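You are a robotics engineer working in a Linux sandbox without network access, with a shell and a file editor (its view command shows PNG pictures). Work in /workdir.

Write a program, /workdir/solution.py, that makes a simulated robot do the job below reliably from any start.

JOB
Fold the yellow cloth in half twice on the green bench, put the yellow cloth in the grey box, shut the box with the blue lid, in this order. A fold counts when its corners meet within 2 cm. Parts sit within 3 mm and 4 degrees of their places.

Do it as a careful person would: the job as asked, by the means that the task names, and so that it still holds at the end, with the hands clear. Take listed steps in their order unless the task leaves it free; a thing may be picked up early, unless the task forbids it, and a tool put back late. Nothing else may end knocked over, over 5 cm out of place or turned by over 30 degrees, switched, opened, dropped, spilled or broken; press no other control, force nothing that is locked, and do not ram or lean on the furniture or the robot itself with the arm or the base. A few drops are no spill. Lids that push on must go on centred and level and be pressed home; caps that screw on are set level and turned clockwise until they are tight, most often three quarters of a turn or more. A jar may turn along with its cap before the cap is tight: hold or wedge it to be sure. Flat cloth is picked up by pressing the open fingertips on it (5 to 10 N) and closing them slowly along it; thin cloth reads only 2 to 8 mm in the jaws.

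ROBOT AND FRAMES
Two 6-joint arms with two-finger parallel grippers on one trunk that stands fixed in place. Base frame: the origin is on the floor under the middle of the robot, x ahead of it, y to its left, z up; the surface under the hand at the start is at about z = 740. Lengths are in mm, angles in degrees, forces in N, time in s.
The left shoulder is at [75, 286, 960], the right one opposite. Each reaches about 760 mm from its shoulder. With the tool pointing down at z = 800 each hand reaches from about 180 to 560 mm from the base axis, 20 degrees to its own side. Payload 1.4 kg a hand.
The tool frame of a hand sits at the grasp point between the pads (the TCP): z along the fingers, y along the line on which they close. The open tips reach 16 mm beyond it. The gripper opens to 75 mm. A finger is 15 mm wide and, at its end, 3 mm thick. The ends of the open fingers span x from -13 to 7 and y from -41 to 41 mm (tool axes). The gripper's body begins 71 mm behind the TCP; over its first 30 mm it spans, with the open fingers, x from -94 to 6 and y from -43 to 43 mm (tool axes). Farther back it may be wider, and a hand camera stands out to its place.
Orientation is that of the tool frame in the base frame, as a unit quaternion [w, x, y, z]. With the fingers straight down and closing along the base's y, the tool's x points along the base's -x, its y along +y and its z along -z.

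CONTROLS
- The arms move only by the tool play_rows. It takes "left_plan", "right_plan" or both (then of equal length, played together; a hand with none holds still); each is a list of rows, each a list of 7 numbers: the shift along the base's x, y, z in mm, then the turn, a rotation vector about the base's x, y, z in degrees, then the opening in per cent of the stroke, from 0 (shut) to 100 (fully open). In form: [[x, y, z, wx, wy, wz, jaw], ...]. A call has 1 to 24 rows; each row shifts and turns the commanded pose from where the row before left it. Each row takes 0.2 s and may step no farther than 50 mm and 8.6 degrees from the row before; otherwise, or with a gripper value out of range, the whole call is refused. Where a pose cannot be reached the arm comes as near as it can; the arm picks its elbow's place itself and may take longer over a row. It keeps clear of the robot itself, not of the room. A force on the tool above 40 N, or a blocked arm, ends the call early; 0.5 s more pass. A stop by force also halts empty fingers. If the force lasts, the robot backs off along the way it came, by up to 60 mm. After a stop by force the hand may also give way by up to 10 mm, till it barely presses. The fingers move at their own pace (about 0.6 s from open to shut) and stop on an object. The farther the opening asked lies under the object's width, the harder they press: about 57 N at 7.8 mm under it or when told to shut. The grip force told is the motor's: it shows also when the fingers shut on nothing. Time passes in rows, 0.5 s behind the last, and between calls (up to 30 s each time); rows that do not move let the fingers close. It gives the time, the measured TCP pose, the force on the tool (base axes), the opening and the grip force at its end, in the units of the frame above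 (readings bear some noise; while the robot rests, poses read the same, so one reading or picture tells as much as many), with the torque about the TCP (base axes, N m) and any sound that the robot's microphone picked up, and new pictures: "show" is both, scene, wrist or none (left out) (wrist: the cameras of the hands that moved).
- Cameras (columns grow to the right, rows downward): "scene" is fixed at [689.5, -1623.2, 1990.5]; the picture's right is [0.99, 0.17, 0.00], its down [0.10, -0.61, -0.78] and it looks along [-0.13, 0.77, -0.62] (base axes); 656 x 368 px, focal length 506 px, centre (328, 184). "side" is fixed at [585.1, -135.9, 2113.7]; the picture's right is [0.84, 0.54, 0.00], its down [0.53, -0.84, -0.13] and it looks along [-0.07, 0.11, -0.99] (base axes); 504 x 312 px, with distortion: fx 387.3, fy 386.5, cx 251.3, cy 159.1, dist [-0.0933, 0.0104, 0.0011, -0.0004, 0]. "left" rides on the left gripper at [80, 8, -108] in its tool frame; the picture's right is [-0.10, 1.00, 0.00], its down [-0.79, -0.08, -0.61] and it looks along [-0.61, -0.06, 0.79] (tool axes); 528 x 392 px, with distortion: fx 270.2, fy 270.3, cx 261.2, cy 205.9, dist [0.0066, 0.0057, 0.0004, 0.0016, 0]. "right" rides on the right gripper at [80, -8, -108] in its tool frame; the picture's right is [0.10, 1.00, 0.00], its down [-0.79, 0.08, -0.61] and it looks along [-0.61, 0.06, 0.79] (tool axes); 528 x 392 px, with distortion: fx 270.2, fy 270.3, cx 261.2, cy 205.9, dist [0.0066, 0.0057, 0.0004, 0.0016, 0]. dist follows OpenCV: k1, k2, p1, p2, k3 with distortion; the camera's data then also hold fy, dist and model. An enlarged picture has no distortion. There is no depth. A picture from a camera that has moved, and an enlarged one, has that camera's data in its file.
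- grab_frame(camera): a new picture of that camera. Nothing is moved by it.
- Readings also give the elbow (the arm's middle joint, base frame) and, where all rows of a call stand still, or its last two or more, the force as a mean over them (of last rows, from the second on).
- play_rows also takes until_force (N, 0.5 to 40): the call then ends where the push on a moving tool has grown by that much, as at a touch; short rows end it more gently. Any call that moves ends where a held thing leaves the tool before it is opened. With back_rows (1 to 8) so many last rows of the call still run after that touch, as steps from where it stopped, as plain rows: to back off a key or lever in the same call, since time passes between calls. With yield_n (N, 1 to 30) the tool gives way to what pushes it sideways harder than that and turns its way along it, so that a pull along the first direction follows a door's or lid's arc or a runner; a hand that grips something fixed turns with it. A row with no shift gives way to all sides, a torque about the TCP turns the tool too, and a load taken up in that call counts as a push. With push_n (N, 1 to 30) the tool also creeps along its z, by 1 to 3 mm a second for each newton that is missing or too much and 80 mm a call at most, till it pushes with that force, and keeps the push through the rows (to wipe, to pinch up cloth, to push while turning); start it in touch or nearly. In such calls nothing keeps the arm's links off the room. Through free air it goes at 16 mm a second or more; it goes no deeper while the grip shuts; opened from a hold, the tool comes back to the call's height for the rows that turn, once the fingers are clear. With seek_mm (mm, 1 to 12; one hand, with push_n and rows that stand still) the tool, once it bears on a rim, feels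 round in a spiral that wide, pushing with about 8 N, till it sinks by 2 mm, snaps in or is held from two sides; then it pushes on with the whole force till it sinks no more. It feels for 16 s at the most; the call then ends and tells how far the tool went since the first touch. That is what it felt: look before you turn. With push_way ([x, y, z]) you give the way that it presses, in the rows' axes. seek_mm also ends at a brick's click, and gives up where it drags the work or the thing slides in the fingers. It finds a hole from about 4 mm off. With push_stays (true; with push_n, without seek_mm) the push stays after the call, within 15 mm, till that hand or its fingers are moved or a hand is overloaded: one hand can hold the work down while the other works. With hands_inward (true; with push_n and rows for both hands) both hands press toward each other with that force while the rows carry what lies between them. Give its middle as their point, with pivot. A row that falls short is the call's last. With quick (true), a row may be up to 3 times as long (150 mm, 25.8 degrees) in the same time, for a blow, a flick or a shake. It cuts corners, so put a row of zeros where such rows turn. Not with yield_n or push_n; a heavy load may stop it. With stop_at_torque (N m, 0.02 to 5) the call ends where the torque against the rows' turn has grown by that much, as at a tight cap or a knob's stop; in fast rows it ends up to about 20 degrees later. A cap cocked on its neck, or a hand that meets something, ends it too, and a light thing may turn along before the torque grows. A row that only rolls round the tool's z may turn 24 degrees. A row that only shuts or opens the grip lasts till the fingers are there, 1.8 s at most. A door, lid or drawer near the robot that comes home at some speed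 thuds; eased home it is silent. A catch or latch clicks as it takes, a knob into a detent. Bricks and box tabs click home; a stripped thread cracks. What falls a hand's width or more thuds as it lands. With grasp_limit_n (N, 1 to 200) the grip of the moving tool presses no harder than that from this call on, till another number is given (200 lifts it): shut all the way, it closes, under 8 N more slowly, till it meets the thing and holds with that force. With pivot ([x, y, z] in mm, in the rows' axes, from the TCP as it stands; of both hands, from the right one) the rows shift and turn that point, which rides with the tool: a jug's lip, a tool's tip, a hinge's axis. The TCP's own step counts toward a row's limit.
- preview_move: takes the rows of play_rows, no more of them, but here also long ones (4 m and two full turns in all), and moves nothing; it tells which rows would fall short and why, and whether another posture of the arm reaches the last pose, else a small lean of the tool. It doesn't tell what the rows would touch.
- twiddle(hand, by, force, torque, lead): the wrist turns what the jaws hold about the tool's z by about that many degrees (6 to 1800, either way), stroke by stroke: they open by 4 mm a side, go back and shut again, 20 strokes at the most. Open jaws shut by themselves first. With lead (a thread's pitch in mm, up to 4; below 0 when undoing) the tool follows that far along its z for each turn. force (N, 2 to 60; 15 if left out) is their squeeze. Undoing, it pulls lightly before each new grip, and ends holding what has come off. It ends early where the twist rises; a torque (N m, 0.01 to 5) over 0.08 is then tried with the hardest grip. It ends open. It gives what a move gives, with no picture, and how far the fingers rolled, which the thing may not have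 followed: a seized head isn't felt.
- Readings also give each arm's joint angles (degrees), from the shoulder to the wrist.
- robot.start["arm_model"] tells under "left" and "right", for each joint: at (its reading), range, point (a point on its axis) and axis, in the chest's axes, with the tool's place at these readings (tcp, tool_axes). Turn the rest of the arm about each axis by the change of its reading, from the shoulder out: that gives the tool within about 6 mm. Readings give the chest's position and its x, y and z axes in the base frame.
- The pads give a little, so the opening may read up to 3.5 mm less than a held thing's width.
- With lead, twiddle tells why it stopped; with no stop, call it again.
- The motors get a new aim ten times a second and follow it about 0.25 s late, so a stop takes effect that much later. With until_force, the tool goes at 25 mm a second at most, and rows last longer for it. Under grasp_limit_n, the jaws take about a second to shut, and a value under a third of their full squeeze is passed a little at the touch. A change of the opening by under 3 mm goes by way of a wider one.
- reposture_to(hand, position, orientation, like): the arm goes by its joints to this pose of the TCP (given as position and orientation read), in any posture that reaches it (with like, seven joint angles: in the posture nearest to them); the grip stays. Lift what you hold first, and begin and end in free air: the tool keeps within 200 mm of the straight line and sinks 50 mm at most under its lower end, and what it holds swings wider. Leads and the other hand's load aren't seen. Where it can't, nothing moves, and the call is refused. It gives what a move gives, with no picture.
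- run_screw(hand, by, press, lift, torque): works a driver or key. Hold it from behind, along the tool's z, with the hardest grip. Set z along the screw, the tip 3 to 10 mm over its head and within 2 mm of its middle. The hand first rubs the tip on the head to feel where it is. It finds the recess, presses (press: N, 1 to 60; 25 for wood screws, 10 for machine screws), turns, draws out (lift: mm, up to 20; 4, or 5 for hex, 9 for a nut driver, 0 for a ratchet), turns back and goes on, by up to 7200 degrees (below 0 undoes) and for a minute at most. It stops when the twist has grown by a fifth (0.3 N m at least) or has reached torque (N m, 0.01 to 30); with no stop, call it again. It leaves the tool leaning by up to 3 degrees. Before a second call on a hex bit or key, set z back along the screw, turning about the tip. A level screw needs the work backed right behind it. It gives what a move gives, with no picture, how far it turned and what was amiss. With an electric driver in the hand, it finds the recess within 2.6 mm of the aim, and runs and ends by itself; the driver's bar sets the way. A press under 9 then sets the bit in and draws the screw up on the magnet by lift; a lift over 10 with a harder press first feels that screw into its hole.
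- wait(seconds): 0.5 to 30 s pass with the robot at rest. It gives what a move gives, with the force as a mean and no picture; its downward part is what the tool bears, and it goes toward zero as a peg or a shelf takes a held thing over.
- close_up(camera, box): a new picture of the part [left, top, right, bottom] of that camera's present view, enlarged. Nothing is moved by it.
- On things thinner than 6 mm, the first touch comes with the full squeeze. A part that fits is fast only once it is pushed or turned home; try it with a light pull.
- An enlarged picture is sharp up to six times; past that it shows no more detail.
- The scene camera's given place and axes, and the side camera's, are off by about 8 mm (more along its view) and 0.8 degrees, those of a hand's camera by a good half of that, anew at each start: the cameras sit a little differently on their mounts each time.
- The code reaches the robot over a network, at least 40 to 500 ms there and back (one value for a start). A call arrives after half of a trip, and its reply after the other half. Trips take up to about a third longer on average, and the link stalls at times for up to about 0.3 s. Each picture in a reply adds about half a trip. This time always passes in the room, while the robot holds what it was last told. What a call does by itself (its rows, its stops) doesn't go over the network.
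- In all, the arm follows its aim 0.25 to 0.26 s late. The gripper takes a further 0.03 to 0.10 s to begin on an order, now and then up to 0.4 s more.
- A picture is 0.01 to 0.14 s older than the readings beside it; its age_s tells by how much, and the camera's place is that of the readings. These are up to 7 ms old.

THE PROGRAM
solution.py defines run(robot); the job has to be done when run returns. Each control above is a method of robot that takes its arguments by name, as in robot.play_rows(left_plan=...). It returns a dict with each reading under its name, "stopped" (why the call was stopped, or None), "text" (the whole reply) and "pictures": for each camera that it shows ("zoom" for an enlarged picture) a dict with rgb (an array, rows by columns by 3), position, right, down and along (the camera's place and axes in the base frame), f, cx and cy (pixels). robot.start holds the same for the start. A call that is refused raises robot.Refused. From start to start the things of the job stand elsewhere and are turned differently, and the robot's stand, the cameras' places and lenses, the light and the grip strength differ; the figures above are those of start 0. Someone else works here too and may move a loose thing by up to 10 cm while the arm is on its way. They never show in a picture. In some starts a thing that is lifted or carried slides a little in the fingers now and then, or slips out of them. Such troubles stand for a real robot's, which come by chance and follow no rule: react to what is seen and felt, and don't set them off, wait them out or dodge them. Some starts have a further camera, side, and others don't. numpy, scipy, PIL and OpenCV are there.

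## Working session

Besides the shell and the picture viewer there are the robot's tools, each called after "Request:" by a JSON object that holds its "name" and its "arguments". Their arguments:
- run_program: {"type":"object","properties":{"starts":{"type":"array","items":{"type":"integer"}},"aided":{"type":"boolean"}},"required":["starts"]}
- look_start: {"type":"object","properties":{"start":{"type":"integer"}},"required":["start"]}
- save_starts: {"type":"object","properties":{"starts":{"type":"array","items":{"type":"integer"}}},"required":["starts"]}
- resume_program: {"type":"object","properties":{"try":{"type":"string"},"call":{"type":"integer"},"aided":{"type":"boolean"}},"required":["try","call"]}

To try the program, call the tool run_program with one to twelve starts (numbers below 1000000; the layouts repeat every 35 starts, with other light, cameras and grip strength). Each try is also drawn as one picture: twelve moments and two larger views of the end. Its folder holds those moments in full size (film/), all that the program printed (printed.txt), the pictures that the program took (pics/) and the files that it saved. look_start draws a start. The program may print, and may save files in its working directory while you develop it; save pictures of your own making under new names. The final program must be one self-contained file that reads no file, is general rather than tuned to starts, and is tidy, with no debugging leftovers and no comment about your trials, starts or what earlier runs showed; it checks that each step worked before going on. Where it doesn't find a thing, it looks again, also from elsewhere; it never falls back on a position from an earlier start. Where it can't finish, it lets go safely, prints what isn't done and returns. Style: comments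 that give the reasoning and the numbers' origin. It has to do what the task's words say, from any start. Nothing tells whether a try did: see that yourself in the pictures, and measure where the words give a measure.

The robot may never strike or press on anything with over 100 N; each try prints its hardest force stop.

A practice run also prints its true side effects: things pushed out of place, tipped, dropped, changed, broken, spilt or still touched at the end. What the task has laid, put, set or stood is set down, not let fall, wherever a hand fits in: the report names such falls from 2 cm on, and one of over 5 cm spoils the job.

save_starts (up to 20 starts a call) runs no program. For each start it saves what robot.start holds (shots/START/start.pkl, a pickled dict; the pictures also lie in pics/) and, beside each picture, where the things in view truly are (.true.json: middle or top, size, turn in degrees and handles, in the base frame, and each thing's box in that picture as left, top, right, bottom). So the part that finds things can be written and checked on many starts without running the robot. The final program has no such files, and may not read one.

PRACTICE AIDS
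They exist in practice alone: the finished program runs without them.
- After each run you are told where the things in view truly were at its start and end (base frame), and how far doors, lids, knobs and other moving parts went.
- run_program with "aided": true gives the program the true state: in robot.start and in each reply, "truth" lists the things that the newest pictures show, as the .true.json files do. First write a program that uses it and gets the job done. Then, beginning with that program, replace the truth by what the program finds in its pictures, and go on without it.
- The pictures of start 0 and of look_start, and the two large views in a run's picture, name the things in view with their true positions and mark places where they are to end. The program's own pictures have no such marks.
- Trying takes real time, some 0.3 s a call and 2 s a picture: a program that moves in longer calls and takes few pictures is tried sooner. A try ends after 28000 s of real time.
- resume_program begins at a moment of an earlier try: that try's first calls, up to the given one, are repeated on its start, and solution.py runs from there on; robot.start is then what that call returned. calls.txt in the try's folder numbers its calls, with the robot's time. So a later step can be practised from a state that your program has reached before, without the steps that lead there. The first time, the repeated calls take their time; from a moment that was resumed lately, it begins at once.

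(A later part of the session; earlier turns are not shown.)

```bash
cd /workdir && ls && ls dev && ls -t runs 2>/dev/null | head -3; cat dev/x.sh; cat dev/l.sh; cat dev/ev.py; cat dev/sm2.py; cat dev/e.py; cat dev/wrap.py
```

```text
__pycache__
dev
pics
runs
shots
solution.py
src
start0
_ck.py
_p.py
a_base_old.py
all_left.png
all_right.png
all_scene.png
all_side.png
an_cal.py
b.sh
b_job_old.py
boxes.py
cams.py
core.py
dbg.py
e.py
e1.py
e10.py
e11.py
e12.py
e13.py
e14.py
e15.py
e16.py
e17.py
e18.py
e19.py
e2.py
e20.py
e21.py
e22.py
e23.py
e24.py
e25.py
e27.py
e3.py
e30.py
e31.py
e32.py
e33.py
e34.py
e35.py
e36.py
e37.py
e38.py
e39.py
e4.py
e5.py
e6.py
e7.py
e8.py
e9.py
e_cal.py
ev.py
ex.py
f1.py
f1a.py
f2.py
f3.py
f4.py
fold.py
g.sh
kin.py
l.sh
lay.py
lib0.py
list.py
m.png
m2.png
mk.sh
mkr.sh
mont.py
off.py
off2.py
om.py
om2.py
om3.py
q1.py
r22.py
r25.py
reg.py
res.sh
sm.py
sm2.py
src_055
src_069
src_070
src_083
src_089
t1.py
t2.py
t_away.py
t_bow.py
t_cal.py
t_flip.py
t_in.py
t_k.py
t_plan.py
t_reach.py
t_shape.py
t_spat.py
t_sq.py
t_x.py
tips.py
v.sh
wrap.py
x.sh
090_start23
090_start10
090_start9
# usage: x.sh exp.py 'VAR dict'
cd /workdir; echo "VAR=$2" > dev/_p.py; cat src/a_base.py src/b_job.py src/c_cloth.py src/d_lid.py src/dbg.py dev/_p.py $1 dev/wrap.py > solution.py; python3 -m py_compile solution.py; python3 -m pyflakes solution.py 2>/dev/null | grep -v "multiple\|unused\|redefinition"; date
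cd /workdir; date; n=$(ls runs | tail -1 | cut -c1-3)
for d in $(ls -dv runs/${n}_*); do echo "${d##*start}: $(grep -E "$1" $d/log.txt | grep -v 'moved. [123] ' | sed -E 's/\.0\b//g; s/array//g; s/stopped in row//; s/the commanded pose is now the measured one//' | cut -c1-${W:-150} | tr '\n' '|')"; done
import sys,glob,cv2,numpy as np,os
runs=sorted(os.listdir('/workdir/runs')); n=sys.argv[1] if len(sys.argv)>1 and sys.argv[1]!='-' else runs[-1][:3]
ds=sorted(glob.glob(f'/workdir/runs/{n}_*'),key=lambda d:int(d.split('start')[-1]))
if len(sys.argv)>2: ds=ds[int(sys.argv[2]):int(sys.argv[3])]
ims=[]
for d in ds:
    if os.path.exists(d+'/ev.png'):
        im=cv2.imread(d+'/ev.png'); im=cv2.resize(im,None,fx=float(os.environ.get("S",.7)),fy=float(os.environ.get("S",.7)),interpolation=cv2.INTER_AREA); cv2.putText(im,d.split('start')[-1],(3,20),0,0.7,(255,255,255),2); ims.append(im[:,:int(os.environ.get("X",1900))])
W=max(i.shape[1] for i in ims); ims=[np.pad(i,((0,3),(0,W+4-i.shape[1]),(0,0))) for i in ims]
c=max(1,1750//W)
while len(ims)%c: ims.append(ims[0]*0)
cv2.imwrite('/workdir/dev/m.png',np.vstack([np.hstack(ims[k:k+c]) for k in range(0,len(ims),c)]))
import glob,cv2,numpy as np,os
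n=sorted(os.listdir('/workdir/runs'))[-1][:3]; R=[]
for d in sorted(glob.glob(f'/workdir/runs/{n}_*'),key=lambda d:int(d.split('start')[-1])):
    ims=[cv2.imread(f) for f in sorted(glob.glob(d+'/s_*.png'))]
    if os.path.exists(d+'/o_e.png'): o=cv2.imread(d+'/o_e.png'); ims.append(cv2.resize(np.clip(o*3.-2.*cv2.GaussianBlur(o,(0,0),3),0,255).astype(np.uint8),(150,150),interpolation=cv2.INTER_AREA))
    if ims: im=np.hstack(ims); cv2.putText(im,d.split('start')[-1],(3,14),0,.5,(255,255,255),1); R.append(im)
W=max(r.shape[1] for r in R); cv2.imwrite('/workdir/dev/m.png',np.vstack([np.pad(r,((0,2),(0,W-r.shape[1]),(0,0))) for r in R]))
def let_go(rig): raise Done
D.update(only2=1,evs=1)
A=dict(sa=20,sb=10,slope1=-15); B=dict(sa=-20,sb=-10,slope1=15); T=dict(toes=(32,-16)); U=dict(toes=(-32,16))
D['relays1']=dict(T=T,U=U,A=A,B=B)

_run=run
def run(robot):
    import traceback
    try: _run(robot)
    except Done: pass
    except BaseException as e: note('TROUBLE crash',repr(e),[f'{f.name}:{f.lineno}' for f in traceback.extract_tb(e.__traceback__)][1:])
```

```bash
cd /workdir && wc -l src/*.py && cat src/c_cloth.py
```

```text
  690 src/a_base.py
  118 src/b_job.py
  373 src/c_cloth.py
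  172 src/d_lid.py
  357 src/dbg.py
 1710 total
def pair(rig, middle, angle, span, tilts, lean=0.0):
    across = heading(angle + 90)
    return {arm: (middle + arm.side * span / 2 * across, turn(-lean * across) @ hand_axes(angle - 90 * arm.side, tilt))
            for arm, tilt in zip(rig.arms, tilts)}


def in_reach(poses, spare):
    return all(arm.reaches(tip + 8 * UP + spare * way, rot, 4.0)
               for arm, (tip, rot) in poses.items() for way in (unit((tip - arm.base) * [1, 1, 0]), -AHEAD))


def jaw_steps(opening):
    return list(np.linspace(opening, 0, 2 + int(opening / 6))[1:]) + [0, 0]


def part(rig, poses):
    """Takes the hands up and away from each other."""
    rig.move([raised({arm: (tip + 40 * rot[:, 0] * [1, 1, 0], rot) for arm, (tip, rot) in poses.items()}, 70)], 70)


def unpinch(rig, grips, opening, force):
    rig.press(grips, force)
    rig.hold(list(grips), list(np.linspace(0, opening + 8, 8)[1:]) + [opening + 8])
    rig.move([grips, raised(grips, 30)], 70)
    part(rig, shifted(grips, 30 * UP))


def carry(rig, stations, speed):
    rig.move([eased(poses) for poses in stations], speed)
    show(rig, "carry", list(stations[0]), stations[-1])  #D
    if min(arm.width for arm in stations[0]) < EMPTY:
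        raise Trouble("the cloth slipped out of the fingers")


def sheet_line(sheet):
    left = sheet.facing(heading(90))
    ends = [sheet.on_edge(k) - 12 * sheet.normals[k] for k in (left, (left + 2) % 4)]
    line = ends[0] - ends[1]
    return (ends[0] + ends[1]) / 2 + UP, bearing(line) - 90, np.linalg.norm(line)


def sheet_tilts(rig, middle, angle, span, spare):
    return next((np.array(tilts, float) for tilts in ((15, 15), (24, 15), (15, 24), (24, 24))
                 if in_reach(pair(rig, middle, angle, span, tilts), spare)), None)


def draw_near(rig, sheet):
    """Pulls the cloth by its near edge to where both hands reach the fold line."""
    room, (middle, angle, span) = rig.room(), sheet_line(sheet)
    rim = np.array([sheet.on_edge(k, share) for k in range(4) for share in np.linspace(0, 1, 7)])
    shifts = [np.array([x, y, 0.0]) for x in range(-250, 10, 10) for y in range(-150, 160, 10)]
    shifts.sort(key=lambda shift: math.hypot(shift[0], 2 * shift[1]) + 5 * max(0, 15 - room(rim + shift).min()))
    shift = next((shift for shift in shifts if sheet_tilts(rig, middle + shift, angle, span, 20) is not None), None)
    if shift is None:
        raise Trouble("the cloth cannot be brought within reach")
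    note("draw near", shift)  #D
    near = sheet.facing(-AHEAD)
    poses = {arm: (sheet.on_edge(near, 0.5 - 0.37 * arm.side) - 15 * sheet.normals[near] + UP, hand_axes(0, 25)) for arm in rig.arms}
    rig.travel(raised(poses, 80), 25)
    rig.move([raised(poses, 7)], 70)
    rig.press(poses, 5)
    rig.follow({arm: [arm.order(tip + t * shift, rot, -5 * UP) for t in np.linspace(0.2, 1, 5)] for arm, (tip, rot) in poses.items()}, 50)
    poses = shifted(poses, shift)
    rig.move([poses, raised(poses, 80)], 70)
    rig.places["cloth"] = sheet.middle + shift


def strip_laying(rig, site, angle, span):
    way, across, drop, drag = -heading(angle), heading(angle + 90), (rig.size - 38) / 2, P["drag1"]
    end, path = site + way * (drop - rig.size / 4), []
    for back, high, aside, slope, lean in (
            (drop + drag + 10, drop + 15, P["sa"] + P["sb"], P["slope1"], 0), (drop + drag - 5, drop - 8, P["sb"], P["slope1"], 6),
            (drag + 20, 30, 0, 0, 10), (drag, 20, 0, 0, 10), (0, 16, 0, 0, 10)):
        poses = pair(rig, end - back * way + high * UP + aside * across, angle, span, (10, 10), lean)
        path.append({arm: (tip - UP * arm.side * slope / 2, turn(UP * toe) @ rot) for (arm, (tip, rot)), toe in zip(poses.items(), P["toes"])})
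    return path


def strip_site(rig):
    room, size, sites = rig.room(), rig.size, []
    for angle in (-40, -45, -50):
        way, across = -heading(angle), heading(angle + 90)
        rim = np.array([a * way + b * across for a in (-size / 4 - P["drag1"], -size / 4, 0, size / 4)
                        for b in np.linspace(-size / 2, size / 2, 9)])
        for x in range(380, 510, 10):
            for y in range(-100, 110, 10):
                site = np.array([x, y, rig.bench])
                grips = pair(rig, site + UP, angle + 90, size / 2 - 15, (P["near"], P["far"]))
                if rig.gap(hull([grips], STROKE)) > 15 and in_reach(grips, 12):
                    cost = (1.5 * max(0, 12 - room(site + rim[9:]).min()) + 2 * max(0, 12 - rig.gap(site + rim))
                            + 0.5 * abs(abs(angle) - 45) + 0.1 * math.hypot(x - 410, y - 10))
                    sites.append((cost, site, angle))
    plans = []
    for cost, site, angle in sorted(sites, key=lambda choice: choice[0])[:60]:
        path = strip_laying(rig, site, angle, size - 16)
        cost += 0.5 * max(arm.ease(*pose)[1] for poses in path[::4] for arm, pose in poses.items())
        plans.append((cost, site, angle, path))
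    for cost, site, angle, path in sorted(plans, key=lambda plan: plan[0])[:30]:
        path = [eased(poses) for poses in path + [shifted(path[-1], -30 * heading(angle) - 10 * UP)]]
        if cost < np.inf and rig.gap(hull(path, 30)) > 12 and rig.allows(path):
            note("strip site", cost, site, angle)  #D
            return site, angle
    raise Trouble("there is no room to lay the cloth")


def reaches_from(rig, arm, inward, way):
    start = arm.tip() * [1, 1, 0] + UP * (rig.bench + 2) + inward
    view = rig.look(arm)
    return [extent(view, start, sign * way) for sign in (-1, 1)]


def fold_sheet(rig, sheet):
    middle, angle, span = sheet_line(sheet)
    tilts, opening = sheet_tilts(rig, middle, angle, span, 4), P["open1"]
    if tilts is None:
        draw_near(rig, sheet)
        return
    rig.travel(raised(pair(rig, middle, angle, span + 40, tilts), 100), opening)
    site, final = strip_site(rig)
    views = [rig.look(arm) for arm in rig.arms]
    if not lies_still(views, sheet):
        raise Trouble("the cloth has been moved")
    sheet = trace_sheet(views, rig.bench, 1.5, sheet.corners)
    middle, angle, span = sheet_line(sheet)
    grips = pair(rig, middle, angle, span, tilts)
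    grips = {arm: (tip + off * heading(angle), rot) for (arm, (tip, rot)), off in zip(grips.items(), P["offs"])}
    rig.move([raised(grips, 60), shifted(grips, 7 * UP)], 80)
    rig.settle(shifted(grips, 7 * UP))
    if not lies_still([rig.look(arm) for arm in rig.arms], sheet):
        raise Trouble("the cloth has been moved")
    rig.press(grips, 7)
    rig.hold(rig.arms, jaw_steps(opening))
    flaps = [length for arm in rig.arms for length in reaches_from(rig, arm, -14 * arm.side * heading(angle + 90), heading(angle))]
    note("extent", flaps, [arm.width for arm in rig.arms])  #D
    if not all(EMPTY < arm.width < 10 for arm in rig.arms):
        unpinch(rig, grips, opening, 7)
        raise Trouble("the fingers did not get the cloth")
    for arm in rig.arms:
        arm.trim = np.zeros(6)
    rig.move([grips], 80)
    span += 8
    path = strip_laying(rig, site, final, span)
    over = np.mean([tip for tip, _ in path[0].values()], axis=0)
    top = over[2] - middle[2]
    carry(rig, [pair(rig, middle + high * UP, angle, span, tilts) for high in (15, 60, 100, top)], 70)
    start = middle + top * UP
    carry(rig, [pair(rig, start + t * (over - start) + 35 * math.sin(math.pi * t) ** 0.5 * UP, angle + t * (final - angle),
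                     span, tilts + t * (10 - tilts)) for t in (0.15, 0.5, 0.85)] + [path[0]], 90)
    rig.places["cloth"] = site
    carry(rig, path[1:], 50)
    path = relays1(rig, site, final, span, path)  #D
    way, jaws = -heading(final), [5, 10, 16, 24, 30]
    track = [eased(shifted(path[-1], way * jaw / 2)) for jaw in jaws]
    rig.play({arm: [arm.order(*poses[arm]) for poses in track] for arm in rig.arms}, jaws)
    end = shifted(path[-1], way * (15 + P["push"]) - P["down"] * UP)
    rig.move([eased(end), raised(end, 22), raised(end, 70)], 60)


def packet_laying(rig, site, span):
    drop, drag = (rig.size - P["open2"]) / 2, P["drag"]
    end, path = site - AHEAD * (drop - rig.size / 4), []
    for back, high, aside, lean, slope in (
            (drop + drag + 10, drop + 12, P["diag"], 22, 0), (drop + drag - 30, drop - 14, P["diag"], 26, P["slope"]),
            (drag - 5, 34, 0, 45, P["slope"]), (drag - 30, 22, 0, 45, 0), (0, 16, 0, 45, 0)):
        poses = pair(rig, end + [back, aside, high], P["twist"] * (high > 50), span - P["slack"], (26, 26), lean)
        path.append({arm: (tip - UP * arm.side * slope / 2, turn(UP * toe) @ rot) for (arm, (tip, rot)), toe in zip(poses.items(), P["toes2"])})
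    return path


def packet_site(rig):
    room, box, quarter = rig.room(), rig.places["box"], rig.size / 4
    rim = np.array([[a, b, 0] for a in (-quarter, 0, quarter, quarter + P["drag"]) for b in (-quarter, 0, quarter + 10)])
    wanted = np.array([np.clip(box[0][0], 440, 460), max(-30, box[0][1] + BOX.half + quarter + 150), rig.bench])
    sites = [wanted + [x, y, 0] for x in range(-30, 40, 10) for y in range(-40, 70, 10)]
    sites.sort(key=lambda site: 3 * max(0, 20 - room(site + rim).min()) + np.linalg.norm(site - wanted))
    for site in sites[:30]:
        path = [eased(poses) for poses in packet_laying(rig, site, 2 * quarter - 30)]
        if rig.gap(hull(path, 30)) > 10 and rig.allows(path):
            note("packet site", site, site - wanted)  #D
            return site
    raise Trouble("there is no room to lay the cloth")


def strip_ends(strip):
    """The middles of the strip's spine (left hand) and of its open edge (right hand), and the way to the left."""
    near = strip.facing(heading(135))
    across = unit(strip.normals[near] - strip.normals[near - 2])
    centre = (strip.on_edge((near + 1) % 4) + strip.on_edge((near + 3) % 4)) / 2
    return [centre + across * ((strip.on_edge(k % 4) - centre) @ across) for k in (near, near + 2)], across


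def strip_grips(rig, ends, insets, high, tilts=None):
    across = unit(ends[0] - ends[1])
    a, b = ends[0] - insets[0] * across, ends[1] + insets[1] * across
    return eased(pair(rig, (a + b) / 2 + high * UP + P["along"] * np.cross(across, UP), bearing(across) - 90 + P["skew"], (a - b) @ across, tilts or (P["near"], P["far"])))


def pinch_strip(rig, ends, across):
    left, right = rig.arms
    near = strip_grips(rig, ends, (-4, -6), 26)
    rig.move([near], 80)
    rig.settle(near, 2)
    for k, arm in enumerate(rig.arms):
        inward = -arm.side * across
        shift = edge_shift(rig.look(arm), ends[k], inward, 40, 1)
        note("edge again", arm.name, shift)  #D
        if shift is None:
            raise Trouble("the cloth has been moved")
        ends[k] = ends[k] + shift * inward
    grips = strip_grips(rig, ends, (P["si"], P["i"]), 1)
    rig.move([shifted(grips, 9 * UP)], 60)
    rig.settle(shifted(grips, 9 * UP))
    rig.press({right: grips[right]}, P["f"])
    rig.press({left: grips[left]}, P["force"])
    rig.hold([left], jaw_steps(STROKE))
    left.trim = np.zeros(6)
    span = np.linalg.norm(grips[left][0] - grips[right][0])
    slack = span - math.sqrt(span ** 2 - (STROKE / 2) ** 2 - P["h"] ** 2)
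    rig.move([{left: strip_grips(rig, ends, (P["si"] + inward, P["i"]), high, (P["near"] + more, P["far"]))[left]}
              for inward, high, more in ((3, 1, 2), (slack, P["h"], 6))], 40)
    rig.hold([right], jaw_steps(STROKE))
    tz(rig, right, right.tip(), 50); note("span", span, np.linalg.norm(ends[0] - ends[1]))  #D
    right.trim = np.zeros(6)
    flaps = [length for length in reaches_from(rig, right, 20 * across, np.cross(across, UP)) if length is not None]
    note("extents", flaps, left.width, right.width)  #D
    if not (2.6 < right.width < 14 and 2.1 < left.width < 14 and max(flaps, default=0) < rig.size / 2 - P["short"]):
        unpinch(rig, grips, STROKE, P["force"])
        raise Trouble("the fingers did not get both layers")
    rig.move([{right: grips[right]}], 40)
    return grips


def fold_strip(rig, strip):
    if rig.places["box"] is None:
        locate(rig, BOX, rig.right)
    ends, across = strip_ends(strip)
    rig.travel(strip_grips(rig, ends, (-10, -10), 70), STROKE)
    site = packet_site(rig)
    a, b = (tip for tip, _ in pinch_strip(rig, ends, across).values())
    middle, angle, span = (a + b) / 2, bearing(across) - 90, np.linalg.norm(a - b)
    path = packet_laying(rig, site, span)
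    over = np.mean([tip for tip, _ in path[0].values()], axis=0)
    top = over[2] - middle[2]
    carry(rig, [pair(rig, middle + high * UP, angle, span, tilts) for high, tilts in ((30, (32, 22)), (60, (26, 26)), (100, (26, 26)), (top, (26, 26)))], 70)
    start = middle + top * UP
    carry(rig, [pair(rig, start + t * (over - start) + 25 * math.sin(math.pi * t) ** 0.5 * UP, (1 - t) * angle, span, (26, 26), t * 22)
                for t in (0.15, 0.5, 0.85)] + [path[0]], 90)
    rig.places["cloth"] = site
    carry(rig, path[1:], 50)
    rig.hold(rig.arms, [5, 10, 16, 16])
    backs, jaws = (5, 12, 20, 28, 36, 44, 50, 50), (18, 22, 28, 36, 44, 52, 56, 56)
    track = [eased({arm: (tip - back * rot[:, 2], rot) for arm, (tip, rot) in eased(path[-1]).items()}) for back in backs]
    rig.play({arm: [arm.order(*poses[arm]) for poses in track] for arm in rig.arms}, jaws)
    part(rig, track[-1])


def folds(rig, sheet):
    """How often the cloth is halved, by the lengths of its outline."""
    sides = sorted((sheet.lengths[:2] + sheet.lengths[2:]) / 2 / rig.size)
    if not all(0.4 < side < 0.6 or side > 0.85 for side in sides):
        raise Trouble("the cloth lies crumpled")
    return sum(side < 0.6 for side in sides)


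def fold(rig):
    sheet = survey(rig) if rig.size is None else inspect(rig)
    count = folds(rig, sheet)
    stage(rig, count, sheet)  #D
    if count < 2:
        (fold_sheet, fold_strip)[count](rig, sheet)
    return count == 2


def loose_corner(view, corner, way):
    """Where the outermost of the two loose edges meet."""
    seen = view.on_level(view.cloth_border(1), corner[2] + 2) - corner
    seen = seen[np.linalg.norm(seen, axis=1) < 50]
    if len(seen) < 40:
        raise Trouble("the cloth has been moved")
    return corner + sum(np.percentile(seen @ side, 97) * side for side in (heading(way - 45), heading(way + 45)))


def find_grip(rig, packet):
    arm = rig.right
    k = int(np.argmax((packet.corners - packet.middle) @ heading(-45)))
    way = bearing(packet.normals[k] + packet.normals[k - 1])
    above = {arm: (packet.corners[k] - P["depth"] * heading(way) + 35 * UP, hand_axes(way, 8))}
    rig.travel({**raised(above, 35), rig.left: rig.home(rig.left)}, STROKE)
    rig.move([eased(above)], 70)
    rig.settle(eased(above), 2)
    corner = loose_corner(rig.look(arm), packet.corners[k], way)
    note("corner", way, corner - packet.corners[k], arm.ease(above[arm][0] - 35 * UP, above[arm][1])[1])  #D
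    return corner - P["depth"] * heading(way), way


def gather(rig, grip, way):
    """Sweeps the corner's layers together from both sides, farther in each time till all four are held."""
    arm = rig.right
    grips = eased({arm: (grip, hand_axes(way, 8))})
    rig.move([shifted(grips, 35 * UP), shifted(grips, 9 * UP)], 60, STROKE)
    rig.settle(shifted(grips, 9 * UP))
    for step in P["steps"]:
        if step:
            rig.hold([arm], [15, 30, 45, 60, STROKE, STROKE])
            grips = shifted(grips, -step * heading(way))
            rig.move([shifted(grips, 2 * UP)], 30)
            rig.settle(shifted(grips, 2 * UP))
        rig.press(grips, 6)
        ez(rig, arm)  #D
        rig.hold([arm], list(np.linspace(STROKE, 0, 20)[1:]) + [0, 0])
        arm.trim = np.zeros(6)
        rig.move([grips], 60)
        note("gather", arm.width)  #D
        if arm.width > P["all4"]:
            break
    return grips


def square_up(rig, packet):
    arm = rig.right
    grip, way = find_grip(rig, packet)
    grips = gather(rig, grip, way)
    rig.hold([arm], [8, 16, 24, 32, 40, 40])
    rig.move([raised(grips, 40), raised(grips, 80)], 60)
    return grips[arm][0], way


def pack(rig, grip, way):
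    arm, box = rig.right, rig.places["box"]
    grip = gather(rig, grip, way)[arm][0]
    final = -45 + wrap(bearing(box[1][:, 0]), 90)
    middle = box[0] * [1, 1, 0] + rig.bench * UP
    path = [{arm: (middle + along * heading(final) + high * UP, hand_axes(final, 18 if high > 100 else 22))} for along, high in (
        (-200, 170), (-172, 110), (-135, 72), (-60, P["cross"]), (20, P["cross"] - 10), (P["end"] - 27, 25), (P["end"], 12))]
    rise = [grip + up * UP - 0.3 * min(up, 160) * heading(way) for up in (15, 110, 170)]
    over = path[0][arm][0]
    carry(rig, [{arm: (place, hand_axes(way, tilt))} for place, tilt in zip(rise, (8, 18, 18))], 70)
    carry(rig, [{arm: (rise[-1] + t * (over - rise[-1]), hand_axes(way + t * (final - way), 18))} for t in (0.25, 0.5, 0.75, 1)], 90)
    carry(rig, path[1:4], 50)
    carry(rig, path[4:], 50)
    rig.hold([arm], [8, 14, 20, 26, 32, 32])
    rig.move([raised(path[-1], 40), raised(path[-1], 80)], 60)


def tuck(rig, box, over):
    """Draws cloth that lies over the rim in, with a fingertip on the cloth inside."""
    arm = rig.right
    side = box[1] @ np.r_[np.clip(over[:2], -52, 52), 0]
    start = {arm: ((box[0] + side) * [1, 1, 0] + UP * (rig.bench + 10), hand_axes(0, 15))}
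    end = shifted(start, -30 * unit(side))
    rig.travel(raised(start, 90), 0)
    rig.move([eased(start)], 50)
    rig.follow({arm: [arm.order(*eased(poses)[arm], -4 * UP) for poses in (start, end)]}, 30)
    rig.move([raised(end, 10), raised(end, 90)], 60)


def stow(rig):
    box, view = locate(rig, BOX, rig.right)
    rows, columns = np.nonzero(ndimage.binary_opening(view.yellow, iterations=2))
    seen = (view.on_level(np.c_[columns, rows], box[0][2]) - box[0]) @ box[1]
    out = np.abs(seen[:, :2]).max(axis=1) - BOX.half
    note("in box", (out < -3).sum(), ((out > -3) & (out < 40)).sum(), out[out < 40].max() if (out < 40).any() else None)  #D
    if (out < -3).sum() < 2000:
        packet = inspect(rig)
        grip, way = square_up(rig, packet)
        stage(rig, 3, (grip, way))  #D
        pack(rig, grip, way)
        stage(rig, 4, None)  #D
        return False
    over = seen[(out > -3) & (out < 40)]
    if len(over) > 15:
        tuck(rig, box, over.mean(axis=0))
    return len(over) <= 15
```

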